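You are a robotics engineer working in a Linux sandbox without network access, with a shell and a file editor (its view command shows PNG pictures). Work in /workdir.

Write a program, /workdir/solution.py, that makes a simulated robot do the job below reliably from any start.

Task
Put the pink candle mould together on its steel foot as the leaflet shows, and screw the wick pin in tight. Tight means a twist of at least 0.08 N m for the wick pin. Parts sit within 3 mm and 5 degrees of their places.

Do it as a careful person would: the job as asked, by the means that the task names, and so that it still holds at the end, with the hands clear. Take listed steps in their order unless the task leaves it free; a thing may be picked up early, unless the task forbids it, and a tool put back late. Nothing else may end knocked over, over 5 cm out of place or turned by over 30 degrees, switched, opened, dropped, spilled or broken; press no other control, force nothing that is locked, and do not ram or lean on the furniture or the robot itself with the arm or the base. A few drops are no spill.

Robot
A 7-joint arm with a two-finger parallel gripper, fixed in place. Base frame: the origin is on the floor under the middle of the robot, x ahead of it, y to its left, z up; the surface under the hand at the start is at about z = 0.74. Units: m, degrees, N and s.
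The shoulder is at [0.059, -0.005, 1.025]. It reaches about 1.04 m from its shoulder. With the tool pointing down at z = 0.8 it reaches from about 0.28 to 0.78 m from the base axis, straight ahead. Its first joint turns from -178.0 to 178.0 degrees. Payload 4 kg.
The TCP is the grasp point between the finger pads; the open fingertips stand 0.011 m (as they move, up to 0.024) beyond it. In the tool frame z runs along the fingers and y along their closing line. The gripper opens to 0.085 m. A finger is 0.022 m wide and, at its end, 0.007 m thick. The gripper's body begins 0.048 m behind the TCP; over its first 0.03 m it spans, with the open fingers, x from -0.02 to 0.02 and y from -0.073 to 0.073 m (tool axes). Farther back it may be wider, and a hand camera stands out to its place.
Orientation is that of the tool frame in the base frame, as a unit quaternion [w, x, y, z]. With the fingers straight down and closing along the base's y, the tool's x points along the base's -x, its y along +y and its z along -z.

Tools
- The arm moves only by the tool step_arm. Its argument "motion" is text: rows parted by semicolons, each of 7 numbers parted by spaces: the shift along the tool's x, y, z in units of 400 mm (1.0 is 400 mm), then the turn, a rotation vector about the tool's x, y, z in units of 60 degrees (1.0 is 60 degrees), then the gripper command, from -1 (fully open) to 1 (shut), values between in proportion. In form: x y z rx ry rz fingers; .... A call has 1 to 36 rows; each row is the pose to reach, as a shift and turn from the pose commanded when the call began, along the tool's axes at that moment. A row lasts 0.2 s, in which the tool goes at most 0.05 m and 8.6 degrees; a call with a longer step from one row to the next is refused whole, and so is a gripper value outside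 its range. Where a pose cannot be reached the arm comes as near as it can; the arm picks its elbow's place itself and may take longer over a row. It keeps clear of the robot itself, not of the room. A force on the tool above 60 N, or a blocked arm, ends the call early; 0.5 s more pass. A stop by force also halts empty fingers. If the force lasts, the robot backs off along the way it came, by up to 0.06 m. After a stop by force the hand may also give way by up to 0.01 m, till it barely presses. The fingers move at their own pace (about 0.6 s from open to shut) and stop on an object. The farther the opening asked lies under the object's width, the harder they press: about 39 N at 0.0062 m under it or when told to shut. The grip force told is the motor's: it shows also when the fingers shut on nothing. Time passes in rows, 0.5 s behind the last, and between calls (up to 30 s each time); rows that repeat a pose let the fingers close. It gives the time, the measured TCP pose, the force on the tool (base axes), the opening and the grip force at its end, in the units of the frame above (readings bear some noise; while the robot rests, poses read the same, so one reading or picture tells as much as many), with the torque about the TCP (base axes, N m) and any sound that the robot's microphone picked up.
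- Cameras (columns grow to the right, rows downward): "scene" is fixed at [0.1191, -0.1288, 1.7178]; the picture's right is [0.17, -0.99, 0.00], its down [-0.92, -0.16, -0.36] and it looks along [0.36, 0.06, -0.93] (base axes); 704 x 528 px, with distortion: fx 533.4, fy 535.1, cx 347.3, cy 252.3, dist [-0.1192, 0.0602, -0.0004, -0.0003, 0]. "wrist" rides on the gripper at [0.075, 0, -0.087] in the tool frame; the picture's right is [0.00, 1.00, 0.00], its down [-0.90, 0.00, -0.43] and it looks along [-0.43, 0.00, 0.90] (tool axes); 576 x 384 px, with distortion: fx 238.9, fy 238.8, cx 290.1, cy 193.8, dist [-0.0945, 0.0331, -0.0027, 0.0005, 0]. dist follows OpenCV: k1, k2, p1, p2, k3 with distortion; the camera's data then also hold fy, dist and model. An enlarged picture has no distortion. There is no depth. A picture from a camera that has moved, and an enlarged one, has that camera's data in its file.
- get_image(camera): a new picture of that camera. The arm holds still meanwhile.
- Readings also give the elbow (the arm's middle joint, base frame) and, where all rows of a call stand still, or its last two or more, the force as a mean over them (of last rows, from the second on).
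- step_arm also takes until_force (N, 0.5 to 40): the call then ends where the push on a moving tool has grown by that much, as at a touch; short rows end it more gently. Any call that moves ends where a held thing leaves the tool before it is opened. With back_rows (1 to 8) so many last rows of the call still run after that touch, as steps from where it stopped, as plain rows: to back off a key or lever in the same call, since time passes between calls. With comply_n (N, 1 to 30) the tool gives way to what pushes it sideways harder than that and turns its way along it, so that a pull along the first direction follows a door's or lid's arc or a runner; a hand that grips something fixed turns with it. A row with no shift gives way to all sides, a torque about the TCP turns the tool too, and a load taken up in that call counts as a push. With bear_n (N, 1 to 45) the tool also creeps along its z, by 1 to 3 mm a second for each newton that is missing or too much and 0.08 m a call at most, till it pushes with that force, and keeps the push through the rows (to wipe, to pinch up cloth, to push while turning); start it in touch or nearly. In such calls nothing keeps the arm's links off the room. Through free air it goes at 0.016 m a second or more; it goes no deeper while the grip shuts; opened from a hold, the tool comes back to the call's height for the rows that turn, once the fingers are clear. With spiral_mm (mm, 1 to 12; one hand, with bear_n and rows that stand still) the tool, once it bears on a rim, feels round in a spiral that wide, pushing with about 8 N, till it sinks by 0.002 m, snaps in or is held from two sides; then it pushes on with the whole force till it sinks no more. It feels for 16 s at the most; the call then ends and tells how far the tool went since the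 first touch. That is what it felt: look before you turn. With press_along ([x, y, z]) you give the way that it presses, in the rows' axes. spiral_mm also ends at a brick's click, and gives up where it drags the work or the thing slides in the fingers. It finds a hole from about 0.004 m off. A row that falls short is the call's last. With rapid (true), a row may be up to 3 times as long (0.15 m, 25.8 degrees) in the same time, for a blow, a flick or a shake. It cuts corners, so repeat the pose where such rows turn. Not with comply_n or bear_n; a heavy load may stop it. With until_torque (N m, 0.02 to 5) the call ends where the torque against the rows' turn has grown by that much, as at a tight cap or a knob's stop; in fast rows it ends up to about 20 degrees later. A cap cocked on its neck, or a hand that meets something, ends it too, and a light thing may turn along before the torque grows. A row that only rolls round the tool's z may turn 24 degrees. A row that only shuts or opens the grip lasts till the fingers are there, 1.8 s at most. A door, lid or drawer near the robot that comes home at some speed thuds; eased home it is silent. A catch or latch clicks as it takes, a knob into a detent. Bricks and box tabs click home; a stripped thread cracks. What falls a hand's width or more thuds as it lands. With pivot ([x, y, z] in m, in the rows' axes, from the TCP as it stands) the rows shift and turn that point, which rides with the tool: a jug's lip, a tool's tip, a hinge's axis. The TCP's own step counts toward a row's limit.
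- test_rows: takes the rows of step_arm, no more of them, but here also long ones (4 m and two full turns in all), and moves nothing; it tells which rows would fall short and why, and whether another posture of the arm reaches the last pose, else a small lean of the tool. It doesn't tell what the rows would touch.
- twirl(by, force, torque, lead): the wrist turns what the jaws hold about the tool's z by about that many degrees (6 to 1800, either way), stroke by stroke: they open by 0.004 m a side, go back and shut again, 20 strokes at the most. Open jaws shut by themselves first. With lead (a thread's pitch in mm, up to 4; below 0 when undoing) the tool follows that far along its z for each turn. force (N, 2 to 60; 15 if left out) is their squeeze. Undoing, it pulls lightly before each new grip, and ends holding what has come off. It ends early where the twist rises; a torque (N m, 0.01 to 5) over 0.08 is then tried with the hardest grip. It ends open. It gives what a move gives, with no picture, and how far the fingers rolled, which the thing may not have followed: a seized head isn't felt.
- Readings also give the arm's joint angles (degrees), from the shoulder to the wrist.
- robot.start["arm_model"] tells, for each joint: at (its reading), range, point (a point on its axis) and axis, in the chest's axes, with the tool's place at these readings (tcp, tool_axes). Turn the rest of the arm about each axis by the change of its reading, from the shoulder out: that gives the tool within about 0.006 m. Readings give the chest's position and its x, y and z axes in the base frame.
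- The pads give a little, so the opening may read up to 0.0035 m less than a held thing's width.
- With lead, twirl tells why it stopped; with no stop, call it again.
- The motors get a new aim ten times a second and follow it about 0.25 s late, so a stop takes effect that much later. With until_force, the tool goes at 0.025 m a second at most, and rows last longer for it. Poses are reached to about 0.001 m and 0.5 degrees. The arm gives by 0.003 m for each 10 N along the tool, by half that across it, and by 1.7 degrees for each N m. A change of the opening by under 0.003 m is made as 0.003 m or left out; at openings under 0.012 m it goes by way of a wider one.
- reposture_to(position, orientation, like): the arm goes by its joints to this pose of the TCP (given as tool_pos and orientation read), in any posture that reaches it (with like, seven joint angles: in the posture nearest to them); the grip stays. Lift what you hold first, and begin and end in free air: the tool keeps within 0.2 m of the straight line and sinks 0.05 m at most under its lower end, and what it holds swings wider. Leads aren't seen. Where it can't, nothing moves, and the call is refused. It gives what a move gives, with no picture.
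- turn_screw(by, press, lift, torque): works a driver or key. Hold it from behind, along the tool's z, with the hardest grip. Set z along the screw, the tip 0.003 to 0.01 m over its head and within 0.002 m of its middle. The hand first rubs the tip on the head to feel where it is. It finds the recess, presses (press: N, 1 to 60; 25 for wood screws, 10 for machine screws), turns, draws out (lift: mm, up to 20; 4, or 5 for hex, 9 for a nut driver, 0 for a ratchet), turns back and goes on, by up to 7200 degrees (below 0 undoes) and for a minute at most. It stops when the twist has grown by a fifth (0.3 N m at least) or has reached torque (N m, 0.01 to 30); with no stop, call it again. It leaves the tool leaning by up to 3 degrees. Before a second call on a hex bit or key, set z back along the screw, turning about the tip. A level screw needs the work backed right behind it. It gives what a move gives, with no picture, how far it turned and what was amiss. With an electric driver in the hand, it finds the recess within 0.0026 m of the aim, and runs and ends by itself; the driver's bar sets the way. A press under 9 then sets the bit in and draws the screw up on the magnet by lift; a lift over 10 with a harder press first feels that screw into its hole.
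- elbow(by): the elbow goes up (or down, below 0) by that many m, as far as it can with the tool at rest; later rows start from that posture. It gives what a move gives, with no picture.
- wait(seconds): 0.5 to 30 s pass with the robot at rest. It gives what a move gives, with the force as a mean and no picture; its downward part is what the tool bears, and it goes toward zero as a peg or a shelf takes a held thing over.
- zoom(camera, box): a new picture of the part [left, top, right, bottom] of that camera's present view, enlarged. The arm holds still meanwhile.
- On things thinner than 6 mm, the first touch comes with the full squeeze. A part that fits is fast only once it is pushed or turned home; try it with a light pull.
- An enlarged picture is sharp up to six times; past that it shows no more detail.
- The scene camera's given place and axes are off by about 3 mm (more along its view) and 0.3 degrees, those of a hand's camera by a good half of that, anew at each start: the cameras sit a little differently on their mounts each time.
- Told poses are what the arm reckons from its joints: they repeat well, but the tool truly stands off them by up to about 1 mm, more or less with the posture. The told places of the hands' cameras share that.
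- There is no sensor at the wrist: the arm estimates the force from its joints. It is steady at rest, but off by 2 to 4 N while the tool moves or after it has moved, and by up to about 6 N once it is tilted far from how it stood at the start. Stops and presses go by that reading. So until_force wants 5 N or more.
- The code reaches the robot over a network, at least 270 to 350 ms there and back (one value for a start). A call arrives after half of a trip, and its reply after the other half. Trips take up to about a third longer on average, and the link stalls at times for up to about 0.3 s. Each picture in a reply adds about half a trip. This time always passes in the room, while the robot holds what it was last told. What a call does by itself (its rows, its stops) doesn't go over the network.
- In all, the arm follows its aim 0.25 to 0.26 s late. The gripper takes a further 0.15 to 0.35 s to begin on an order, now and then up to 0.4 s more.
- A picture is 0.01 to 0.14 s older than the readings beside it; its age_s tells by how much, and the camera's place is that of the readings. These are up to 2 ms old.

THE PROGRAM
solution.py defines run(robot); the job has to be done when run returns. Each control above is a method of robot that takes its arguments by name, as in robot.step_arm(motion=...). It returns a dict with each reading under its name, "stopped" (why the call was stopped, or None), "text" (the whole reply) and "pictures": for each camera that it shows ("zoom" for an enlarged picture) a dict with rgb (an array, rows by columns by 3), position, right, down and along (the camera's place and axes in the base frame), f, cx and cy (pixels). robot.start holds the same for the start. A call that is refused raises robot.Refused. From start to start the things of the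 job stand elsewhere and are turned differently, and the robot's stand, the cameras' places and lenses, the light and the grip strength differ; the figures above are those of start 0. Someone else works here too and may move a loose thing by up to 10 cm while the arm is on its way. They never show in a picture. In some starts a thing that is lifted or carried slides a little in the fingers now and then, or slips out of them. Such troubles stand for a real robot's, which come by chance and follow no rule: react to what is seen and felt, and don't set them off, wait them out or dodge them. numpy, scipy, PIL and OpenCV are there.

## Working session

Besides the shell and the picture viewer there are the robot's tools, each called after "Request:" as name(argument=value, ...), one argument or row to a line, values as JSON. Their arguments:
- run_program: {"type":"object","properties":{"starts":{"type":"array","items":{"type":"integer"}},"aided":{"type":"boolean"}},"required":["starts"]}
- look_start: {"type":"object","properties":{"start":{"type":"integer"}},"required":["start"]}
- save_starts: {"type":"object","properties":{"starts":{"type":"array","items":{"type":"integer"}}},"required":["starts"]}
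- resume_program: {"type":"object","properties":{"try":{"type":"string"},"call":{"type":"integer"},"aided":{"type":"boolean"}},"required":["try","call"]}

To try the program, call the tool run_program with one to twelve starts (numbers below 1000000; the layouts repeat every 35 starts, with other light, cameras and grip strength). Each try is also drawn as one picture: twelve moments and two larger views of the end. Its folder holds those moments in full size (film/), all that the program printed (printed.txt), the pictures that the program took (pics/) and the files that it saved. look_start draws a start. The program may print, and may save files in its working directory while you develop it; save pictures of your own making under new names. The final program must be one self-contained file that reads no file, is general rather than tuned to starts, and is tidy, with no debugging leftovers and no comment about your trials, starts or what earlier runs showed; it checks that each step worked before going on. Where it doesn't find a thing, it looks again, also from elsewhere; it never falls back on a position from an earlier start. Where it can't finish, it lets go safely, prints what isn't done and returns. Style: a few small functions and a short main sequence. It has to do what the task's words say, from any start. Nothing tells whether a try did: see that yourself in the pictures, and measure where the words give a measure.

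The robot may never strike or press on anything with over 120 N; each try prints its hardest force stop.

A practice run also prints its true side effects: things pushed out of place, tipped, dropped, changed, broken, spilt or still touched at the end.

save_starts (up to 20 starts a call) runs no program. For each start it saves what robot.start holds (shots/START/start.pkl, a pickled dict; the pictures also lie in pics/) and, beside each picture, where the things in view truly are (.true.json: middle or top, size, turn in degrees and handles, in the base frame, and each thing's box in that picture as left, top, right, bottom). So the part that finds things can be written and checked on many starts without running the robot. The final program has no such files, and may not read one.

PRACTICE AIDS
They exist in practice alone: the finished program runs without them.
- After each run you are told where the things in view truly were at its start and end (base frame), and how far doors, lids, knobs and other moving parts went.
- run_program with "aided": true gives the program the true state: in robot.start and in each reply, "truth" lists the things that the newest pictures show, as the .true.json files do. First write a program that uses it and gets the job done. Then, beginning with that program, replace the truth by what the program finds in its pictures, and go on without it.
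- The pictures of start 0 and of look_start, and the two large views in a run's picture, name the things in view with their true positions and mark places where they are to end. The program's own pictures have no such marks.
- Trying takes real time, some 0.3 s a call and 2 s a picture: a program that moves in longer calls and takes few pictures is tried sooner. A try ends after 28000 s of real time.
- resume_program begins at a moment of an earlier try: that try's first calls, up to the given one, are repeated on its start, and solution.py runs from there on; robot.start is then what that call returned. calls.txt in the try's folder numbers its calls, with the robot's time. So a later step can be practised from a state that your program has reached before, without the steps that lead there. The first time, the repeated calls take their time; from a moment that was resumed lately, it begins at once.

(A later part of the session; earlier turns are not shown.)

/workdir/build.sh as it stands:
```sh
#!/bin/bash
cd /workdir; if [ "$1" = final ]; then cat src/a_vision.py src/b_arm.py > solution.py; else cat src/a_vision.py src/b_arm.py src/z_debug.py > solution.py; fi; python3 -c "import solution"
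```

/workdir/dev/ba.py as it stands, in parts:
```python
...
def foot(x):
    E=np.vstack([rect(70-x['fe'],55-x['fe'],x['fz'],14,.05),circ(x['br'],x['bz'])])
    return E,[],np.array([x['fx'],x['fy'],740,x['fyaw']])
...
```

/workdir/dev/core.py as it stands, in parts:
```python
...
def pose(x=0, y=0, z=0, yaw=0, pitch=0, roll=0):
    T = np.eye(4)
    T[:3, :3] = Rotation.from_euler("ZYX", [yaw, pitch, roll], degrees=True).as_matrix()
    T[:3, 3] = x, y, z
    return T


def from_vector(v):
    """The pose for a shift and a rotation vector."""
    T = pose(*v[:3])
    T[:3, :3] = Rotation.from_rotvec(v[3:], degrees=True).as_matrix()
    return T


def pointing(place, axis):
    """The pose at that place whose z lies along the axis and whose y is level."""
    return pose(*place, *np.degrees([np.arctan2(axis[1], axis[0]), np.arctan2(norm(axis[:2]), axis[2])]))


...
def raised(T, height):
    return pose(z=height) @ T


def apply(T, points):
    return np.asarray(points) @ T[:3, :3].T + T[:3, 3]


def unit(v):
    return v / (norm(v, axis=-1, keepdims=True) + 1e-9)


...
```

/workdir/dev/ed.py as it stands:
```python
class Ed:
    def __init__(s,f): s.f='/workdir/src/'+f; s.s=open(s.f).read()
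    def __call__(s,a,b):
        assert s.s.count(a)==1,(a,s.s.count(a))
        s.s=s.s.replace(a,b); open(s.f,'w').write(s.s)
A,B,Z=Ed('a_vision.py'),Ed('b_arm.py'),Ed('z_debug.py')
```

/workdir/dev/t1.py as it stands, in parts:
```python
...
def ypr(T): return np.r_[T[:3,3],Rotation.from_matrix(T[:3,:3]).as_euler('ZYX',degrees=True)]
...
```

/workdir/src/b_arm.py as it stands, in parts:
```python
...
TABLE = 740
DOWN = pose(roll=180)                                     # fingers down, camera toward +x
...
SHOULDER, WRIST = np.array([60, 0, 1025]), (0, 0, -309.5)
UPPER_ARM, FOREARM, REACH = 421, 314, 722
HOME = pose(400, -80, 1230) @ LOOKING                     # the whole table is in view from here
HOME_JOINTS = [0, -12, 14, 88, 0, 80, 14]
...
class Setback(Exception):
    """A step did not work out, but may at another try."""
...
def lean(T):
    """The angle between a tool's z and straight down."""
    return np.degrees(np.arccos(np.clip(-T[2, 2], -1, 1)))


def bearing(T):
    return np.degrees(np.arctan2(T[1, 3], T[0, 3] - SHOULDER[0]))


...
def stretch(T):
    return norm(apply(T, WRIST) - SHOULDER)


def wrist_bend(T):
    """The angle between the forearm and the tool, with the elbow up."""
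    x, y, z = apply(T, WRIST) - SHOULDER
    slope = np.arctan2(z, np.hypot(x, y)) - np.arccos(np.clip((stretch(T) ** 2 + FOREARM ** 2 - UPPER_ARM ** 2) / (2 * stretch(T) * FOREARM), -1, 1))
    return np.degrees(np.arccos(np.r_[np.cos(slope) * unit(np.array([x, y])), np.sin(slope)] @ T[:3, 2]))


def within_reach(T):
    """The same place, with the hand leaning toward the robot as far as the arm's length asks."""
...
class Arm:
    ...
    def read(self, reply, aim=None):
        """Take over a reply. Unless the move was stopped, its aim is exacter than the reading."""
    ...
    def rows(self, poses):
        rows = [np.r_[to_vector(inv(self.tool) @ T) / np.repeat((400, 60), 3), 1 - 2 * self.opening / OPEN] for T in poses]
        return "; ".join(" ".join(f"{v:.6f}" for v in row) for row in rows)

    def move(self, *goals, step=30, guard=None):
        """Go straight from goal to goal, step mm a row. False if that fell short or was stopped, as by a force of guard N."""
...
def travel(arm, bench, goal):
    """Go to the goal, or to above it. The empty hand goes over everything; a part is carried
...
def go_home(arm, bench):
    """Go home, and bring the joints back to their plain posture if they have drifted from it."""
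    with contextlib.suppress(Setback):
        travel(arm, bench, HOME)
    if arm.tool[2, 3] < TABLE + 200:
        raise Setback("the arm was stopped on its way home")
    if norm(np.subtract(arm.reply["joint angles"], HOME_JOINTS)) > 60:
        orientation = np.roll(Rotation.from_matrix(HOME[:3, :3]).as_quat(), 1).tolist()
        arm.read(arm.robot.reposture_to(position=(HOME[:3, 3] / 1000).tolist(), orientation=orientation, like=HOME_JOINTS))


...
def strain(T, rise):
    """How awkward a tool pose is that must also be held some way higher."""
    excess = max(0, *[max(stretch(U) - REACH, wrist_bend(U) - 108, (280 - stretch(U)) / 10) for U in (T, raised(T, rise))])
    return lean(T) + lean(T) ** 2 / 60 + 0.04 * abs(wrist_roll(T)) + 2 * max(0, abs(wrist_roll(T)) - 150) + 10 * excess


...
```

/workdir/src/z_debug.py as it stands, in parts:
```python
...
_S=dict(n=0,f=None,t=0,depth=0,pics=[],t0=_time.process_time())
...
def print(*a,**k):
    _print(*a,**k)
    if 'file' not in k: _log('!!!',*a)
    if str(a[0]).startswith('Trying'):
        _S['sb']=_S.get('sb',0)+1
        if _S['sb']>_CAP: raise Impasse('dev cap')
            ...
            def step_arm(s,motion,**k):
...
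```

Request:
run_program(
  starts=[70,72,73,74,75,76,77,78],
)

```text
start 70: the program ran to its end; ended at 832 s after 228 calls; force stops 0; side effects: none; picture: runs/033_start70/film.png
truly, at the start (base frame, m): pink mould half middle [0.4, -0.163, 0.786], turned 120.0 degrees; pink mould half middle [0.482, 0.026, 0.786], turned 70.0 degrees; blue mould band middle [0.587, 0.006, 0.746], turned 82.0 degrees; yellow mould band middle [0.425, -0.062, 0.746], turned 59.0 degrees; red mould band middle [0.415, -0.31, 0.746], turned 11.0 degrees; mould funnel middle [0.514, -0.301, 0.754], turned -43.0 degrees; wick pin middle [0.57, 0.128, 0.82], turned 14.0 degrees; pin stand middle [0.569, 0.129, 0.767], turned -76.0 degrees
truly, at the end (base frame, m): pink mould half middle [0.558, -0.12, 0.802], turned 91.0 degrees; pink mould half middle [0.558, -0.15, 0.802], turned -89.0 degrees; blue mould band middle [0.559, -0.135, 0.792], turned 91.0 degrees; yellow mould band middle [0.558, -0.135, 0.812], turned 90.0 degrees; red mould band middle [0.559, -0.135, 0.832], turned 91.0 degrees; mould funnel middle [0.558, -0.135, 0.854], turned -90.0 degrees; wick pin middle [0.558, -0.135, 0.827], turned -29.0 degrees; steel mould foot middle [0.558, -0.135, 0.757], turned -90.0 degrees; leaflet middle [0.793, -0.055, 0.873], turned -95.0 degrees; pin stand middle [0.569, 0.129, 0.767], turned -76.0 degrees; clear ribboned lid middle [0.61, -0.462, 0.767], turned 1.0 degrees; orange hexagon wax melt middle [0.453, -0.5, 0.751], turned -73.0 degrees
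Trying again: the mould half slipped out of the fingers.
Trying again: the fingers missed the blue band.
Trying again: the funnel slipped out of the fingers.
The mould is together and the wick pin is tight.

start 72: the program ran to its end; ended at 906 s after 237 calls; force stops 0; side effects: none; picture: runs/033_start72/film.png
truly, at the start (base frame, m): pink mould half middle [0.597, -0.36, 0.786], turned -169.0 degrees; pink mould half middle [0.672, 0.006, 0.786], turned -86.0 degrees; blue mould band middle [0.48, -0.05, 0.746], turned 75.0 degrees; yellow mould band middle [0.684, -0.325, 0.746], turned 134.0 degrees; red mould band middle [0.476, -0.174, 0.746], turned -133.0 degrees; mould funnel middle [0.453, -0.295, 0.754], turned 126.0 degrees; wick pin middle [0.564, 0.056, 0.82], turned -27.0 degrees; pin stand middle [0.565, 0.058, 0.767], turned -117.0 degrees; steel mould foot middle [0.608, -0.185, 0.757], turned -90.0 degrees
truly, at the end (base frame, m): pink mould half middle [0.608, -0.2, 0.802], turned -90.0 degrees; pink mould half middle [0.608, -0.171, 0.802], turned 90.0 degrees; blue mould band middle [0.609, -0.185, 0.792], turned 91.0 degrees; yellow mould band middle [0.609, -0.186, 0.812], turned 91.0 degrees; red mould band middle [0.609, -0.185, 0.832], turned -90.0 degrees; mould funnel middle [0.609, -0.185, 0.854], turned -90.0 degrees; wick pin middle [0.608, -0.185, 0.828], turned 76.0 degrees; steel mould foot middle [0.608, -0.185, 0.757], turned -90.0 degrees; leaflet middle [0.875, -0.195, 0.873], turned -90.0 degrees; pin stand middle [0.565, 0.058, 0.767], turned -117.0 degrees; clear ribboned lid middle [0.66, -0.512, 0.767], turned 1.0 degrees; orange hexagon wax melt middle [0.503, -0.55, 0.751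], turned -73.0 degrees
Trying again: the mould half slipped out of the fingers.
Trying again: the mould half slipped out of the fingers.
Trying again: the funnel slipped out of the fingers.
Trying again: the wick pin slipped out of the fingers.
The mould is together and the wick pin is tight.

start 73: the program ran to its end; ended at 799 s after 214 calls; force stops 0; side effects: none; picture: runs/033_start73/film.png
truly, at the start (base frame, m): pink mould half middle [0.661, -0.15, 0.786], turned -45.0 degrees; pink mould half middle [0.693, 0.152, 0.786], turned 42.0 degrees; blue mould band middle [0.542, 0.15, 0.746], turned 0.0 degrees; yellow mould band middle [0.457, -0.234, 0.746], turned -9.0 degrees; red mould band middle [0.457, 0.138, 0.746], turned 136.0 degrees; mould funnel middle [0.482, -0.055, 0.754], turned -120.0 degrees; wick pin middle [0.539, 0.245, 0.82], turned 25.0 degrees; pin stand middle [0.538, 0.246, 0.767], turned -65.0 degrees; steel mould foot middle [0.608, 0.015, 0.757], turned -90.0 degrees; leaflet middle [0.871, 0.01, 0.873], turned -86.0 degrees
truly, at the end (base frame, m): pink mould half middle [0.608, 0.03, 0.802], turned 90.0 degrees; pink mould half middle [0.608, 0.001, 0.802], turned -90.0 degrees; blue mould band middle [0.607, 0.015, 0.792], turned 90.0 degrees; yellow mould band middle [0.608, 0.016, 0.812], turned 89.0 degrees; red mould band middle [0.608, 0.015, 0.832], turned 90.0 degrees; mould funnel middle [0.607, 0.015, 0.854], turned -90.0 degrees; wick pin middle [0.608, 0.015, 0.828], turned 2.0 degrees; steel mould foot middle [0.608, 0.015, 0.757], turned -90.0 degrees; leaflet middle [0.871, 0.01, 0.873], turned -86.0 degrees; pin stand middle [0.538, 0.246, 0.767], turned -65.0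 degrees; clear ribboned lid middle [0.66, -0.312, 0.767], turned 1.0 degrees; orange hexagon wax melt middle [0.503, -0.35, 0.751], turned -73.0 degrees
Trying again: the funnel is not where it was.
Trying again: the funnel slipped out of the fingers.
The mould is together and the wick pin is tight.

start 74: the program ran to its end; ended at 659 s after 187 calls; force stops 0; side effects: none; picture: runs/033_start74/film.png
truly, at the start (base frame, m): pink mould half middle [0.709, -0.278, 0.786], turned 92.0 degrees; pink mould half middle [0.59, 0.025, 0.786], turned 34.0 degrees; blue mould band middle [0.482, -0.01, 0.746], turned -64.0 degrees; yellow mould band middle [0.726, -0.173, 0.746], turned 89.0 degrees; red mould band middle [0.699, 0.012, 0.746], turned 170.0 degrees; mould funnel middle [0.475, -0.301, 0.754], turned 127.0 degrees; wick pin middle [0.56, 0.119, 0.82], turned -14.0 degrees; pin stand middle [0.56, 0.121, 0.767], turned -104.0 degrees
truly, at the end (base frame, m): pink mould half middle [0.608, -0.12, 0.802], turned 89.0 degrees; pink mould half middle [0.608, -0.149, 0.802], turned -90.0 degrees; blue mould band middle [0.607, -0.135, 0.792], turned -91.0 degrees; yellow mould band middle [0.607, -0.135, 0.812], turned 90.0 degrees; red mould band middle [0.608, -0.135, 0.832], turned 89.0 degrees; mould funnel middle [0.607, -0.135, 0.854], turned 90.0 degrees; wick pin middle [0.608, -0.135, 0.828], turned -53.0 degrees; steel mould foot middle [0.608, -0.135, 0.757], turned -90.0 degrees; leaflet middle [0.87, -0.129, 0.873], turned -90.0 degrees; pin stand middle [0.56, 0.121, 0.767], turned -104.0 degrees; clear ribboned lid middle [0.66, -0.462, 0.767], turned 1.0 degrees; orange hexagon wax melt middle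 [0.503, -0.5, 0.751], turned -73.0 degrees
Trying again: the wick pin slipped out of the fingers.
The mould is together and the wick pin is tight.

start 75: the program ran to its end; ended at 669 s after 188 calls; force stops 0; side effects: none; picture: runs/033_start75/film.png
truly, at the start (base frame, m): pink mould half middle [0.579, 0.053, 0.786], turned 111.0 degrees; pink mould half middle [0.763, -0.171, 0.786], turned 5.0 degrees; blue mould band middle [0.55, 0.144, 0.746], turned -127.0 degrees; yellow mould band middle [0.506, -0.135, 0.746], turned 101.0 degrees; red mould band middle [0.49, 0.05, 0.746], turned 23.0 degrees; mould funnel middle [0.578, -0.229, 0.754], turned -31.0 degrees; wick pin middle [0.7, 0.139, 0.82], turned -5.0 degrees
truly, at the end (base frame, m): pink mould half middle [0.658, -0.071, 0.802], turned 90.0 degrees; pink mould half middle [0.658, -0.099, 0.802], turned -90.0 degrees; blue mould band middle [0.659, -0.085, 0.792], turned 90.0 degrees; yellow mould band middle [0.658, -0.085, 0.812], turned 90.0 degrees; red mould band middle [0.658, -0.085, 0.832], turned -90.0 degrees; mould funnel middle [0.658, -0.085, 0.854], turned -90.0 degrees; wick pin middle [0.658, -0.085, 0.828], turned -27.0 degrees; steel mould foot middle [0.658, -0.085, 0.757], turned -90.0 degrees; leaflet middle [0.912, -0.092, 0.873], turned -89.0 degrees; pin stand middle [0.7, 0.141, 0.767], turned -95.0 degrees; clear ribboned lid middle [0.71, -0.412, 0.767], turned 1.0 degrees; orange hexagon wax melt middle [0.553, -0.45, 0.751], turned -73.0 degrees
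Trying again: the funnel slipped out of the fingers.
The mould is together and the wick pin is tight.

start 76: the program ran to its end; ended at 717 s after 200 calls; force stops 0; side effects: none; picture: runs/033_start76/film.png
truly, at the start (base frame, m): pink mould half middle [0.52, 0.005, 0.786], turned -6.0 degrees; pink mould half middle [0.719, 0.158, 0.786], turned -155.0 degrees; blue mould band middle [0.461, 0.148, 0.746], turned -24.0 degrees; yellow mould band middle [0.526, -0.231, 0.746], turned -70.0 degrees; red mould band middle [0.724, 0.039, 0.746], turned 6.0 degrees; mould funnel middle [0.719, -0.097, 0.754], turned -133.0 degrees; wick pin middle [0.56, 0.177, 0.82], turned -13.0 degrees
truly, at the end (base frame, m): pink mould half middle [0.609, -0.099, 0.802], turned -90.0 degrees; pink mould half middle [0.609, -0.07, 0.802], turned 90.0 degrees; blue mould band middle [0.609, -0.085, 0.792], turned -90.0 degrees; yellow mould band middle [0.609, -0.085, 0.812], turned -90.0 degrees; red mould band middle [0.608, -0.085, 0.832], turned -90.0 degrees; mould funnel middle [0.609, -0.085, 0.854], turned -90.0 degrees; wick pin middle [0.608, -0.085, 0.828], turned -113.0 degrees; steel mould foot middle [0.608, -0.085, 0.757], turned -90.0 degrees; leaflet middle [0.882, -0.085, 0.873], turned -90.0 degrees; pin stand middle [0.56, 0.179, 0.767], turned -103.0 degrees; clear ribboned lid middle [0.66, -0.412, 0.767], turned 1.0 degrees; orange hexagon wax melt middle [0.503, -0.45, 0.751], turned -73.0 degrees
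Trying again: the wick pin slipped out of the fingers.
The mould is together and the wick pin is tight.

start 77: the program ran to its end; ended at 1173 s after 310 calls; force stops 0; side effects: none; picture: runs/033_start77/film.png
truly, at the start (base frame, m): pink mould half middle [0.731, -0.202, 0.786], turned 136.0 degrees; pink mould half middle [0.7, 0.034, 0.786], turned -103.0 degrees; blue mould band middle [0.567, -0.054, 0.746], turned 118.0 degrees; yellow mould band middle [0.59, -0.195, 0.746], turned -144.0 degrees; red mould band middle [0.772, 0.123, 0.746], turned 112.0 degrees; mould funnel middle [0.586, -0.297, 0.754], turned -72.0 degrees; wick pin middle [0.631, 0.115, 0.82], turned 4.0 degrees
truly, at the end (base frame, m): pink mould half middle [0.708, -0.07, 0.802], turned 90.0 degrees; pink mould half middle [0.708, -0.099, 0.802], turned -90.0 degrees; blue mould band middle [0.708, -0.085, 0.792], turned 91.0 degrees; yellow mould band middle [0.708, -0.084, 0.812], turned -90.0 degrees; red mould band middle [0.708, -0.084, 0.832], turned 90.0 degrees; mould funnel middle [0.708, -0.084, 0.854], turned -90.0 degrees; wick pin middle [0.708, -0.085, 0.827], turned 82.0 degrees; steel mould foot middle [0.708, -0.085, 0.757], turned -90.0 degrees; pin stand middle [0.63, 0.117, 0.767], turned -86.0 degrees; leaflet middle [0.975, -0.104, 0.873], turned -88.0 degrees; clear ribboned lid middle [0.76, -0.412, 0.767], turned 1.0 degrees; orange hexagon wax melt middle [0.603, -0.45, 0.751], turned -73.0 degrees
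Trying again: the mould half slipped out of the fingers.
Trying again: the funnel slipped out of the fingers.
Trying again: the wick pin slipped out of the fingers.
Trying again: the arm was stopped on its way.
The mould is together and the wick pin is tight.

start 78: the program ran to its end; ended at 810 s after 218 calls; force stops 0; side effects: none; picture: runs/033_start78/film.png
truly, at the start (base frame, m): pink mould half middle [0.814, -0.298, 0.786], turned 174.0 degrees; pink mould half middle [0.587, -0.255, 0.786], turned -58.0 degrees; blue mould band middle [0.566, 0.002, 0.746], turned -107.0 degrees; yellow mould band middle [0.672, -0.285, 0.746], turned 176.0 degrees; red mould band middle [0.52, -0.165, 0.746], turned -68.0 degrees; mould funnel middle [0.514, -0.378, 0.754], turned 103.0 degrees; wick pin middle [0.661, 0.139, 0.82], turned 1.0 degrees; steel mould foot middle [0.658, -0.135, 0.757], turned -90.0 degrees
truly, at the end (base frame, m): pink mould half middle [0.659, -0.12, 0.802], turned 90.0 degrees; pink mould half middle [0.658, -0.149, 0.802], turned -90.0 degrees; blue mould band middle [0.659, -0.134, 0.792], turned -90.0 degrees; yellow mould band middle [0.659, -0.135, 0.812], turned 90.0 degrees; red mould band middle [0.658, -0.135, 0.832], turned -90.0 degrees; mould funnel middle [0.658, -0.135, 0.854], turned 90.0 degrees; wick pin middle [0.658, -0.135, 0.828], turned -25.0 degrees; steel mould foot middle [0.658, -0.135, 0.757], turned -90.0 degrees; leaflet middle [0.851, -0.034, 0.873], turned -83.0 degrees; pin stand middle [0.66, 0.14, 0.767], turned -89.0 degrees; clear ribboned lid middle [0.71, -0.462, 0.767], turned 1.0 degrees; orange hexagon wax melt middle [0.553, -0.5, 0.751], turned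 -73.0 degrees
Trying again: the mould half slipped out of the fingers.
Trying again: the funnel slipped out of the fingers.
Trying again: the funnel slipped out of the fingers.
The mould is together and the wick pin is tight.
```

```bash
cd /workdir; f() { sed 's/  */ /g; s/array//; s/ F \[[^]]*\]//; s/ d \[.*//' | cut -c1-230; }; grep -B6 "fingers missed" runs/033_start70/log.txt | f; echo; grep -B4 -A2 "stopped on its way" runs/033_start77/log.txt | f; grep "screw_in.*rolled" runs/033_start77/log.txt | sed 's/.*j \[//' | cut -c1-200
```

```text
 187.7 fit [586.5 8.6 805.9 -7.7 -0. 0. ] w 76.3 j [ 16 46 26 88 -24 51 11] 
 187.7 locate v024 inspect 332 blue share 0.87 [586.5 7.1 740.2 82.2 -0. 0. ]
 189.3 pick [586.5 7.1 805.9 -7.8 0. -0. ] w 76.3 j [ 16 46 26 88 -24 51 11] 
 192.0 pick [586.5 7.1 760.9 -7.8 0. -0. ] w 76.3 j [ 15 50 24 90 -26 46 12] 
 193.4 grip [586.5 7.1 760.9 -7.8 0. -0. ] w 52.5 j [ 15 50 24 90 -26 46 12] 
 194.9 grip [586.5 7.1 760.9 -7.8 0. -0. ] w 76.3 j [ 15 50 24 90 -26 46 12] 
 194.9 !!! Trying again: the fingers missed the blue band.

 947.1 set_in [706.9 -47. 906.4 90.3 49.9 -0.1] ('OFF', ([-1. , -1.8, 2.3, -0.1, -0. , 0. ])) w 25.2 j [176 -78 106 48 111 117 58] 
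 948.8 grip [706.9 -47. 906.4 90.3 49.9 -0.1] w 37.1 j [176 -78 106 48 111 117 58] 
 949.9 release [706.9 -46.9 906.3 90.4 49.8 -0.2] ('OFF', ([ 0.1, 0. , 45. , -0.1, 0.1, -0. ])) w 37.1 j [176 -78 106 48 111 117 58] 
 951.5 travel [705.5 -47.4 929.6 90.4 49.5 -0.5] ('OFF', ([ 10.1, -23.2, 7.3, -28.4, -31.9, -57.8])) w 40.0 j [175 -76 106 48 110 118 60] 
 951.5 !!! Trying again: the arm was stopped on its way.
 958.1 travel [ 410.9 -78.8 1219.3 3.2 -22.3 -0. ] w 40.0 j [ 66 -23 51 87 22 85 -8] 
 959.2 travel [ 400. -80. 1230. 0. -25. -0.] w 40.3 j [ 61 -25 45 88 23 84 -12] 
```

```bash
cd /workdir/dev; cat > e.py <<'E'
from ed import *
Z("""                if d[-1]<F['left']: F['left']-=d[-1]; return robot.step_arm(motion=motion,**k)
""","""                if _NEAR:
                    d=norm(apply(arm.tool,rows[:,:3]*400)[:,:2]-_S['bench'].foot.pose[:2,3],axis=1)
                    if F['left']>1e8 or d.min()>F['left']: return robot.step_arm(motion=motion,**k)
                    d=2*F['left']-d
                elif d[-1]<F['left']: F['left']-=d[-1]; return robot.step_arm(motion=motion,**k)
""")
Z("_FAULT=0.7; _CAP=12","_FAULT=0.45; _CAP=14; _NEAR=1")
Z("_SEED,_RANGE,_WHICH=3,(150,430),('half','funnel','pin')","_SEED,_RANGE,_WHICH=4,(8,65),('half','band','funnel','pin')")
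E
python3 e.py; cd ..; ./build.sh
```

```text
(no output)
```

Request:
run_program(
  starts=[79,80,81,82,83,84,85,86],
)

```text
start 79: the program ran to its end; ended at 861 s after 224 calls; force stops 0; side effects: none; picture: runs/034_start79/film.png
truly, at the start (base frame, m): pink mould half middle [0.758, -0.085, 0.786], turned 39.0 degrees; pink mould half middle [0.675, 0.01, 0.786], turned -20.0 degrees; blue mould band middle [0.518, 0.083, 0.746], turned 44.0 degrees; yellow mould band middle [0.543, -0.189, 0.746], turned -110.0 degrees; red mould band middle [0.522, -0.086, 0.746], turned 167.0 degrees; mould funnel middle [0.558, -0.324, 0.754], turned 152.0 degrees; wick pin middle [0.638, 0.106, 0.82], turned 25.0 degrees
truly, at the end (base frame, m): pink mould half middle [0.658, -0.121, 0.802], turned 90.0 degrees; pink mould half middle [0.658, -0.15, 0.802], turned -90.0 degrees; blue mould band middle [0.658, -0.135, 0.792], turned -90.0 degrees; yellow mould band middle [0.658, -0.135, 0.812], turned -89.0 degrees; red mould band middle [0.658, -0.135, 0.832], turned 91.0 degrees; mould funnel middle [0.658, -0.135, 0.854], turned -90.0 degrees; wick pin middle [0.658, -0.135, 0.828], turned 0.0 degrees; steel mould foot middle [0.658, -0.135, 0.757], turned -90.0 degrees; leaflet middle [0.914, -0.107, 0.873], turned -90.0 degrees; pin stand middle [0.636, 0.107, 0.767], turned -65.0 degrees; clear ribboned lid middle [0.71, -0.462, 0.767], turned 1.0 degrees; orange hexagon wax melt middle [0.553, -0.5, 0.751], turned -73.0 degrees
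Trying again: the yellow band slipped out of the fingers.
Trying again: the funnel slipped out of the fingers.
The mould is together and the wick pin is tight.

start 80: the program ran to its end; ended at 1317 s after 334 calls; force stops 0; side effects: none; picture: runs/034_start80/film.png
truly, at the start (base frame, m): pink mould half middle [0.738, -0.244, 0.786], turned -70.0 degrees; pink mould half middle [0.576, 0.075, 0.786], turned 117.0 degrees; blue mould band middle [0.461, 0.104, 0.746], turned 139.0 degrees; yellow mould band middle [0.609, -0.226, 0.746], turned 76.0 degrees; red mould band middle [0.477, 0.01, 0.746], turned 80.0 degrees; mould funnel middle [0.489, -0.188, 0.754], turned 22.0 degrees; wick pin middle [0.621, 0.17, 0.82], turned 32.0 degrees; pin stand middle [0.62, 0.171, 0.767], turned -58.0 degrees
truly, at the end (base frame, m): pink mould half middle [0.608, -0.02, 0.802], turned 90.0 degrees; pink mould half middle [0.608, -0.049, 0.802], turned -90.0 degrees; blue mould band middle [0.608, -0.034, 0.792], turned 90.0 degrees; yellow mould band middle [0.609, -0.035, 0.812], turned 90.0 degrees; red mould band middle [0.608, -0.034, 0.832], turned 90.0 degrees; mould funnel middle [0.608, -0.035, 0.854], turned 90.0 degrees; wick pin middle [0.608, -0.035, 0.828], turned -8.0 degrees; steel mould foot middle [0.608, -0.035, 0.757], turned -90.0 degrees; pin stand middle [0.621, 0.171, 0.767], turned -58.0 degrees; leaflet middle [0.867, 0.008, 0.873], turned -91.0 degrees; clear ribboned lid middle [0.66, -0.362, 0.767], turned 1.0 degrees; orange hexagon wax melt middle [0.503, -0.4, 0.751], turned -73.0 degrees
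Trying again: the mould half slipped out of the fingers.
Trying again: the blue band slipped out of the fingers.
Trying again: the red band slipped out of the fingers.
Trying again: the wick pin slipped out of the fingers.
The mould is together and the wick pin is tight.

start 81: the program ran to its end; ended at 1384 s after 351 calls; force stops 0; side effects: none; picture: runs/034_start81/film.png
truly, at the start (base frame, m): pink mould half middle [0.66, -0.239, 0.786], turned -76.0 degrees; pink mould half middle [0.442, 0.048, 0.786], turned -177.0 degrees; blue mould band middle [0.411, -0.066, 0.746], turned -116.0 degrees; yellow mould band middle [0.439, -0.18, 0.746], turned -156.0 degrees; red mould band middle [0.588, 0.012, 0.746], turned 7.0 degrees; mould funnel middle [0.607, -0.311, 0.754], turned 119.0 degrees; wick pin middle [0.521, 0.105, 0.82], turned 4.0 degrees; pin stand middle [0.52, 0.106, 0.767], turned -86.0 degrees
truly, at the end (base frame, m): pink mould half middle [0.558, -0.149, 0.802], turned -90.0 degrees; pink mould half middle [0.558, -0.12, 0.802], turned 90.0 degrees; blue mould band middle [0.559, -0.135, 0.792], turned -90.0 degrees; yellow mould band middle [0.559, -0.135, 0.812], turned -90.0 degrees; red mould band middle [0.559, -0.134, 0.832], turned -90.0 degrees; mould funnel middle [0.558, -0.134, 0.854], turned 90.0 degrees; wick pin middle [0.558, -0.135, 0.828], turned -24.0 degrees; steel mould foot middle [0.558, -0.135, 0.757], turned -90.0 degrees; leaflet middle [0.828, -0.147, 0.873], turned -88.0 degrees; pin stand middle [0.519, 0.107, 0.767], turned -86.0 degrees; clear ribboned lid middle [0.61, -0.462, 0.767], turned 1.0 degrees; orange hexagon wax melt middle [0.453, -0.5, 0.751], turned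 -73.0 degrees
Trying again: the mould half slipped out of the fingers.
Trying again: the blue band slipped out of the fingers.
Trying again: the yellow band slipped out of the fingers.
The mould is together and the wick pin is tight.

start 82: the program ran to its end; ended at 1593 s after 423 calls; force stops 0; side effects: none; picture: runs/034_start82/film.png
truly, at the start (base frame, m): pink mould half middle [0.651, 0.098, 0.786], turned -117.0 degrees; pink mould half middle [0.491, 0.187, 0.786], turned 14.0 degrees; blue mould band middle [0.559, 0.242, 0.746], turned -92.0 degrees; yellow mould band middle [0.509, -0.112, 0.746], turned 9.0 degrees; red mould band middle [0.501, 0.038, 0.746], turned -157.0 degrees; mould funnel middle [0.51, -0.219, 0.754], turned -145.0 degrees; wick pin middle [0.69, 0.199, 0.82], turned 15.0 degrees; pin stand middle [0.689, 0.2, 0.767], turned -75.0 degrees
truly, at the end (base frame, m): pink mould half middle [0.659, -0.049, 0.802], turned -90.0 degrees; pink mould half middle [0.659, -0.02, 0.802], turned 90.0 degrees; blue mould band middle [0.659, -0.034, 0.792], turned 90.0 degrees; yellow mould band middle [0.659, -0.034, 0.812], turned 90.0 degrees; red mould band middle [0.658, -0.035, 0.832], turned 90.0 degrees; mould funnel middle [0.508, -0.084, 0.754], turned -29.0 degrees; wick pin middle [0.69, 0.199, 0.82], turned 15.0 degrees; steel mould foot middle [0.658, -0.035, 0.757], turned -90.0 degrees; orange hexagon wax melt middle [0.553, -0.4, 0.751], turned -73.0 degrees; clear ribboned lid middle [0.71, -0.362, 0.767], turned 1.0 degrees; leaflet middle [0.874, 0.013, 0.873], turned -85.0 degrees; pin stand middle [0.689, 0.2, 0.767], turned -75.0 degrees; purple triangle wax melt middle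 [0.586, -0.468, 0.751], turned -50.0 degrees
Trying again: the mould half slipped out of the fingers.
Trying again: the mould half slipped out of the fingers.
Trying again: it found no way there; nothing moved.
Trying again: it found no way there; nothing moved.
Trying again: the blue band slipped out of the fingers.
Trying again: the blue band is not where it was.
Trying again: the yellow band slipped out of the fingers.
Trying again: the funnel slipped out of the fingers.
Trying again: the arm was stopped on its way home.
Trying again: the arm was stopped on its way home.
Trying again: the arm was stopped on its way home.
Trying again: the arm was stopped on its way home.
Trying again: the arm was stopped on its way home.
Trying again: the arm was stopped on its way home.
Trying again: the arm was stopped on its way home.
Stopped: dev cap. Not done: fitting the funnel, fitting the wick pin, tightening the wick pin.

start 83: the program ran to its end; ended at 589 s after 171 calls; force stops 0; side effects: none; picture: runs/034_start83/film.png
truly, at the start (base frame, m): pink mould half middle [0.761, -0.187, 0.786], turned 56.0 degrees; pink mould half middle [0.609, 0.232, 0.786], turned 33.0 degrees; blue mould band middle [0.518, 0.158, 0.746], turned -34.0 degrees; yellow mould band middle [0.651, -0.172, 0.746], turned 53.0 degrees; red mould band middle [0.53, 0.045, 0.746], turned -150.0 degrees; mould funnel middle [0.561, -0.19, 0.754], turned 125.0 degrees; wick pin middle [0.717, 0.191, 0.82], turned 29.0 degrees
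truly, at the end (base frame, m): pink mould half middle [0.659, -0.02, 0.802], turned 90.0 degrees; pink mould half middle [0.659, -0.049, 0.802], turned -90.0 degrees; blue mould band middle [0.659, -0.035, 0.792], turned -90.0 degrees; yellow mould band middle [0.659, -0.035, 0.812], turned 90.0 degrees; red mould band middle [0.659, -0.035, 0.832], turned 90.0 degrees; mould funnel middle [0.659, -0.035, 0.854], turned 90.0 degrees; wick pin middle [0.658, -0.035, 0.828], turned 3.0 degrees; steel mould foot middle [0.658, -0.035, 0.757], turned -90.0 degrees; leaflet middle [0.918, 0.014, 0.873], turned -87.0 degrees; pin stand middle [0.717, 0.192, 0.767], turned -61.0 degrees; clear ribboned lid middle [0.71, -0.362, 0.767], turned 1.0 degrees; orange hexagon wax melt middle [0.553, -0.4, 0.751], turned -73.0 degrees
The mould is together and the wick pin is tight.

start 84: the program ran to its end; ended at 1867 s after 486 calls; force stops 0; side effects: none; picture: runs/034_start84/film.png
truly, at the start (base frame, m): pink mould half middle [0.715, -0.285, 0.786], turned 50.0 degrees; pink mould half middle [0.468, -0.016, 0.786], turned 5.0 degrees; blue mould band middle [0.54, 0.184, 0.746], turned -155.0 degrees; yellow mould band middle [0.719, -0.082, 0.746], turned -86.0 degrees; red mould band middle [0.613, -0.018, 0.746], turned -9.0 degrees; mould funnel middle [0.49, -0.264, 0.754], turned -179.0 degrees; wick pin middle [0.668, 0.116, 0.82], turned 20.0 degrees; pin stand middle [0.667, 0.117, 0.767], turned -70.0 degrees; steel mould foot middle [0.608, -0.135, 0.757], turned -90.0 degrees
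truly, at the end (base frame, m): pink mould half middle [0.608, -0.121, 0.802], turned 90.0 degrees; pink mould half middle [0.608, -0.15, 0.802], turned -90.0 degrees; blue mould band middle [0.608, -0.135, 0.792], turned -90.0 degrees; yellow mould band middle [0.608, -0.135, 0.812], turned 90.0 degrees; red mould band middle [0.608, -0.135, 0.832], turned 90.0 degrees; mould funnel middle [0.608, -0.135, 0.854], turned -90.0 degrees; wick pin middle [0.608, -0.135, 0.828], turned 44.0 degrees; steel mould foot middle [0.608, -0.135, 0.757], turned -90.0 degrees; leaflet middle [0.871, -0.07, 0.873], turned -92.0 degrees; pin stand middle [0.666, 0.117, 0.767], turned -70.0 degrees; clear ribboned lid middle [0.66, -0.462, 0.767], turned 1.0 degrees; orange hexagon wax melt middle [0.503, -0.5, 0.751], turned -73.0 degrees
Trying again: the mould half slipped out of the fingers.
Trying again: the blue band slipped out of the fingers.
Trying again: the yellow band slipped out of the fingers.
Trying again: the red band slipped out of the fingers.
Trying again: the wick pin slipped out of the fingers.
Trying again: the wick pin is not where it was.
Trying again: it found no way there; nothing moved.
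Trying again: it found no way there; nothing moved.
Trying again: the wick pin is not where it was.
The mould is together and the wick pin is tight.

start 85: the program ran to its end; ended at 1056 s after 264 calls; force stops 0; side effects: none; picture: runs/034_start85/film.png
truly, at the start (base frame, m): pink mould half middle [0.596, -0.157, 0.786], turned 42.0 degrees; pink mould half middle [0.718, -0.158, 0.786], turned -112.0 degrees; blue mould band middle [0.585, 0.162, 0.746], turned -130.0 degrees; yellow mould band middle [0.515, -0.227, 0.746], turned 88.0 degrees; red mould band middle [0.73, -0.02, 0.746], turned 28.0 degrees; mould funnel middle [0.492, -0.127, 0.754], turned 130.0 degrees; wick pin middle [0.693, 0.142, 0.82], turned -9.0 degrees
truly, at the end (base frame, m): pink mould half middle [0.608, -0.05, 0.802], turned -90.0 degrees; pink mould half middle [0.608, -0.021, 0.802], turned 90.0 degrees; blue mould band middle [0.607, -0.035, 0.792], turned 90.0 degrees; yellow mould band middle [0.608, -0.035, 0.812], turned -90.0 degrees; red mould band middle [0.608, -0.035, 0.832], turned 90.0 degrees; mould funnel middle [0.608, -0.035, 0.854], turned 90.0 degrees; wick pin middle [0.608, -0.035, 0.828], turned -28.0 degrees; steel mould foot middle [0.608, -0.035, 0.757], turned -90.0 degrees; pin stand middle [0.693, 0.144, 0.767], turned -99.0 degrees; leaflet middle [0.877, -0.053, 0.873], turned -90.0 degrees; clear ribboned lid middle [0.66, -0.362, 0.767], turned 1.0 degrees; orange hexagon wax melt middle [0.503, -0.4, 0.751], turned -73.0 degrees
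Trying again: the yellow band slipped out of the fingers.
Trying again: the red band is not where it was.
Trying again: the red band slipped out of the fingers.
The mould is together and the wick pin is tight.

start 86: the program ran to its end; ended at 1058 s after 282 calls; force stops 0; side effects: none; picture: runs/034_start86/film.png
truly, at the start (base frame, m): pink mould half middle [0.642, -0.004, 0.786], turned 125.0 degrees; pink mould half middle [0.676, 0.081, 0.786], turned -97.0 degrees; blue mould band middle [0.493, -0.008, 0.746], turned -163.0 degrees; yellow mould band middle [0.593, -0.334, 0.746], turned -123.0 degrees; red mould band middle [0.425, -0.123, 0.746], turned -17.0 degrees; mould funnel middle [0.407, -0.239, 0.754], turned 110.0 degrees; wick pin middle [0.527, 0.086, 0.82], turned -16.0 degrees; pin stand middle [0.527, 0.087, 0.767], turned -106.0 degrees; steel mould foot middle [0.558, -0.135, 0.757], turned -90.0 degrees
truly, at the end (base frame, m): pink mould half middle [0.559, -0.149, 0.802], turned -90.0 degrees; pink mould half middle [0.558, -0.12, 0.802], turned 90.0 degrees; blue mould band middle [0.558, -0.135, 0.792], turned 90.0 degrees; yellow mould band middle [0.559, -0.134, 0.812], turned -90.0 degrees; red mould band middle [0.558, -0.134, 0.832], turned -90.0 degrees; mould funnel middle [0.558, -0.134, 0.854], turned 90.0 degrees; wick pin middle [0.558, -0.135, 0.828], turned -43.0 degrees; steel mould foot middle [0.558, -0.135, 0.757], turned -90.0 degrees; leaflet middle [0.823, -0.154, 0.873], turned -90.0 degrees; pin stand middle [0.527, 0.087, 0.767], turned -106.0 degrees; clear ribboned lid middle [0.61, -0.462, 0.767], turned 1.0 degrees; orange hexagon wax melt middle [0.453,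 -0.5, 0.751], turned -73.0 degrees
Trying again: the mould half slipped out of the fingers.
Trying again: it found no way there; nothing moved.
Trying again: it found no way there; nothing moved.
Trying again: it found no way there; nothing moved.
Trying again: it found no way there; nothing moved.
Trying again: it found no way there; nothing moved.
Trying again: the mould half slipped out of the fingers.
Trying again: the fingers missed the blue band.
The mould is together and the wick pin is tight.
```

```bash
cd /workdir; f() { sed 's/  */ /g; s/array//; s/ F \[[^]]*\]//; s/ d \[.*//; s/\(\.\)[0-9]\([], ]\)/\2/g; s/\.\([], ]\)/\1/g; s/, / /g' | cut -c1-200; }; grep -m1 -B9 -A3 "stopped on its way home" runs/034_start82/log.txt | f; for s in 82 84 86; do grep -m1 -B1 "no way there" runs/034_start$s/log.txt | head -1 | f; done; grep -h "go_home\|survey.* j \|fit .* j " runs/034_start86/log.txt | head -3 | f; grep -n "reposture" runs/034_start8[246]/calls.txt | cut -c1-60 | tr '\n' ';'
```

```text
1565 locate v118 inspect 707 steel share 0.72 [514 -98 766 35 83 -87]
1567 pick [478 -48 806 -64 -49 9] w 68 j [ 71 70 68 135 57 -12 -151] 
1570 pick [499 -75 777 -64 -49 9] w 68 j [ 66 78 69 133 52 -21 -148] 
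1572 grip [499 -75 777 -64 -49 9] w 53 j [ 66 78 69 133 52 -21 -148] 
1578 travel [517 -89 797 -30 40 -0 ] w 53 j [ 1 73 49 55 137 -110 -170] 
1581 put_down [517 -89 766 -30 40 -0 ] w 53 j [ 1 76 49 55 135 -108 -170] 
1582 grip [517 -89 766 -30 40 -0 ] w 66 j [ 0 76 49 55 135 -108 -170] 
1584 release [ 542 -103 800 -30 40 -0 ] w 66 j [ -3 76 49 44 135 -115 -174] 
1585 travel [ 540 -104 852 -30 39 0] ('OFF' ([-32 24 401 4 -63 31])) w 66 j [ -4 70 46 44 139 -118 -175] 
1585 !!! Trying again: the arm was stopped on its way home.
1586 travel [ 538 -103 863 -29 39 0] ('OFF' ([-28 23 390 4 -62 31])) w 66 j [ -4 69 46 44 140 -118 -175] 
1586 !!! Trying again: the arm was stopped on its way home.
1587 travel [ 537 -103 873 -29 39 0] ('OFF' ([-26 23 381 4 -62 30])) w 66 j [ -4 68 44 45 142 -117 -175] 
 652 travel [ 400 -80 1230 0 -25 -0] w 62 j [ 67 30 140 89 136 -103 -119] 
1457 travel [ 400 -80 1230 0 -25 -0] w 39 j [ 65 30 140 89 135 -104 -117] 
 189 travel [ 400 -80 1230 0 -25 -0] w 33 j [-139 16 -136 87 -171 -80 -175] 
 13 survey [ 400 -79 1230 -0 -24 0] w 85 j [ 0 -12 15 88 -3 80 15] 
 36 fit [677 85 880 -97 0 -0 ] w 49 j [ 12 51 9 58 -7 72 -101] 
 155 fit [ 431 -120 836 -6 -32 0 ] w 42 j [ -25 24 1 145 -151 22 169] 
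runs/034_start82/calls.txt:58:58 213.0 s reposture_to;runs/034_start82/calls.txt:177:177 669.1 s reposture_to;runs/034_start82/calls.txt:292:292 1127.3 s reposture_to;runs/034_start82/calls.txt:332:332 1298.5 s reposture_to;runs/034_start84/calls.txt:79:79 250.9 s reposture_to;runs/034_start84/calls.txt:142:142 422.6 s reposture_to;runs/034_start84/calls.txt:216:216 761.1 s reposture_to;runs/034_start84/calls.txt:275:275 1008.9 s reposture_to;runs/034_start84/calls.txt:422:422 1476.8 s reposture_to;runs/034_start86/calls.txt:4:4 13.9 s reposture_to;runs/034_start86/calls.txt:62:62 219.3 s reposture_to;runs/034_start86/calls.txt:96:96 348.4 s reposture_to;runs/034_start86/calls.txt:137:137 475.5 s reposture_to;runs/034_start86/calls.txt:183:183 645.2 s reposture_to;runs/034_start86/calls.txt:248:248 806.8 s reposture_to;
```

```bash
cd /workdir/dev; cat > e.py <<'E'
from ed import *
B('''    with contextlib.suppress(Setback):
        travel(arm, bench, HOME)
    if arm.tool[2, 3] < TABLE + 200:
        raise Setback("the arm was stopped on its way home")
    if norm(np.subtract(arm.reply["joint angles"], HOME_JOINTS)) > 60:
        orientation = np.roll(Rotation.from_matrix(HOME[:3, :3]).as_quat(), 1).tolist()
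        arm.read(arm.robot.reposture_to(position=(HOME[:3, 3] / 1000).tolist(), orientation=orientation, like=HOME_JOINTS))
''','''    position, orientation = HOME[:3, 3] / 1000, np.roll(Rotation.from_matrix(HOME[:3, :3]).as_quat(), 1)
    for _ in range(12):
        with contextlib.suppress(Setback):
            travel(arm, bench, HOME)
        if norm(np.subtract(arm.reply["joint angles"], HOME_JOINTS)) < 60:
            return
        if arm.tool[2, 3] < TABLE + 220:    # too low for a swing: ease the wrist first
            arm.move(within_reach(raised(upright(arm.tool), 60)), step=10)
            continue
        with contextlib.suppress(arm.robot.Refused):
            arm.read(arm.robot.reposture_to(position=position.tolist(), orientation=orientation.tolist(), like=HOME_JOINTS))
''')
B('''def bearing(T):''','''def upright(T):
    """The same tool pose, without its lean."""
    return T @ from_vector(np.r_[0, 0, 0, lean(T) * unit(np.cross(T[2, :3], (0, 0, 1)))])


def bearing(T):''')
B('''def wrist_bend(T):
    """The angle between the forearm and the tool, with the elbow up."""
    x, y, z = apply(T, WRIST) - SHOULDER
    slope = np.arctan2(z, np.hypot(x, y)) - np.arccos(np.clip((stretch(T) ** 2 + FOREARM ** 2 - UPPER_ARM ** 2) / (2 * stretch(T) * FOREARM), -1, 1))
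    return np.degrees(np.arccos(np.r_[np.cos(slope) * unit(np.array([x, y])), np.sin(slope)] @ T[:3, 2]))
''','''def wrist_bend(T):
    """With the elbow up: the angle between the forearm and the tool, and the downward part of it."""
    wrist, length = apply(T, WRIST) - SHOULDER, stretch(T)
    at_wrist = np.arccos(np.clip((length ** 2 + FOREARM ** 2 - UPPER_ARM ** 2) / (2 * length * FOREARM), -1, 1))
    down, _, along = T[:3, 2] @ (pointing((0, 0, 0), wrist) @ pose(pitch=np.degrees(at_wrist)))[:3, :3]
    return np.degrees([np.arccos(along), np.arcsin(down)])
''')
B('''    """How awkward a tool pose is that must also be held some way higher."""
    excess = max(0, *[max(stretch(U) - REACH, wrist_bend(U) - 108, (280 - stretch(U)) / 10) for U in (T, raised(T, rise))])
''','''    """How awkward a tool pose is that must also be held some way higher. A wrist bent upward may flip over."""
    excess = 0
    for U in (T, raised(T, rise)):
        bend, downward = wrist_bend(U)
        excess = max(excess, stretch(U) - REACH, (280 - stretch(U)) / 10, bend - 108, (10 - downward) / 4)
''')
E
python3 e.py; cd ..; cat src/a_vision.py src/b_arm.py > dev/core.py; cd dev; cat > t9.py <<'E'
from pl1 import *
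for T in (pose(600,-80,900)@DOWN,HOME,pose(499,-75,777,-64,-49,9)@DOWN,pose(517,-89,766,-30,40)@DOWN,pose(707,-47,906,90,50)@DOWN,pose(547,158,765,30,-50)@DOWN,pose(650,158,765,30,-50)@DOWN,pose(400,-160,830)@DOWN,pose(431,-120,836,-6,-32)@DOWN):
    print(ypr(T@DOWN),wrist_bend(T),round(stretch(T)),round(strain(T,20)),ypr(upright(T)@DOWN))
t=time.time(); [strain(T,20) for _ in range(1000)]; print(time.time()-t)
E
python3 t9.py; python3 pl1.py 2>&1 | head -12; tail -12 ../runs/034_start82/calls.txt | head -3; grep -n "^41[0-9] " ../runs/034_start82/calls.txt | cut -c1-40 | tr '\n' ';'
```

```text
[600. -80. 900.   0.   0.  -0.] [63. 63.] 576 0 [600. -80. 900.   0.   0.  -0.]
[ 400.  -80. 1230.    0.  -25.   -0.] [80. 77.] 535 36 [ 400.  -80. 1230.    0.   -0.   -0.]
[499. -75. 777. -64. -49.   9.] [ 50. -14.] 318 153 [499. -75. 777. -60.  -0.   0.]
[517. -89. 766. -30.  40.  -0.] [96. 79.] 657 67 [517. -89. 766. -30.   0.  -0.]
[707. -47. 906.  90.  50.  -0.] [89. 43.] 679 95 [707. -47. 906.  90.   0.  -0.]
[547. 158. 765.  30. -50.  -0.] [ 60. -54.] 291 253 [547. 158. 765.  30.  -0.  -0.]
[650. 158. 765.  30. -50.  -0.] [ 42. -36.] 391 208 [650. 158. 765.  30.  -0.  -0.]
[ 400. -160.  830.    0.    0.   -0.] [35. 35.] 393 1 [ 400. -160.  830.    0.    0.   -0.]
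[ 431. -120.  836.   -6.  -32.   -0.] [ 23. -20.] 243 124 [ 431. -120.  836.   -6.   -0.   -0.]
0.16889643669128418
019_start0
   wick pin [ 666. -250.  741.   85.   85.    0.] grasp [-18.   7. 144. 160.  55.   0.] 25 lean 35 55 crowd 200 seat 12.6s
019_start2
   wick pin [ 507. -213.  740.   42.   79.    0.] grasp [-15.  -0. 146. 180.  40.  -0.] 25 lean 39 40 crowd 7 seat 13.2s
019_start13
   wick pin [754.  65. 740. 114.  59.  -0.] grasp [-12.  -0. 147. 180.  30.  -0.] 25 lean 29 30 crowd 0 seat 11.4s
start7
   mould half [ 748. -200.  741.  137.  -90.  -47.] grasp [31.  0. 18.  0. 90.  0.] 50 lean 0 0 crowd 0 [ 727. -193.  739.   30.  -90.    0.] 2.7s
   mould half [ 727. -193.  740.   30.  -90.    0.] grasp [25.  0. 31.  0. 40. -0.] 50 lean 50 40 crowd 0 [ 607. -101.  739.  -90.    0.    0.] 2.4s
   mould half [ 607. -101.  740.  -90.    0.    0.] grasp [12.  0. 95.  0.  0. -0.] 35 lean 0 0 crowd 0 seat 3.4s
   mould half [ 612. -358.  740. -168.   -0.    0.] grasp [12.  0. 95.  0.  0. -0.] 35 lean 0 0 crowd 0 seat 3.4s
   mould half [670.  20. 740. -86.  -0.  -0.] grasp [12.  0. 95.  0.  0. -0.] 35 lean 0 0 crowd 0 seat 3.3s
410 1578.4 s step_arm
411 1581.4 s step_arm
412 1582.8 s step_arm
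410:410 1578.4 s step_arm;411:411 1581.4 s step_arm;412:412 1582.8 s step_arm;413:413 1584.6 s step_arm;414:414 1585.8 s step_arm;415:415 1586.9 s step_arm;416:416 1587.9 s step_arm;417:417 1589.0 s step_arm;418:418 1590.0 s step_arm;419:419 1591.1 s step_arm;
```

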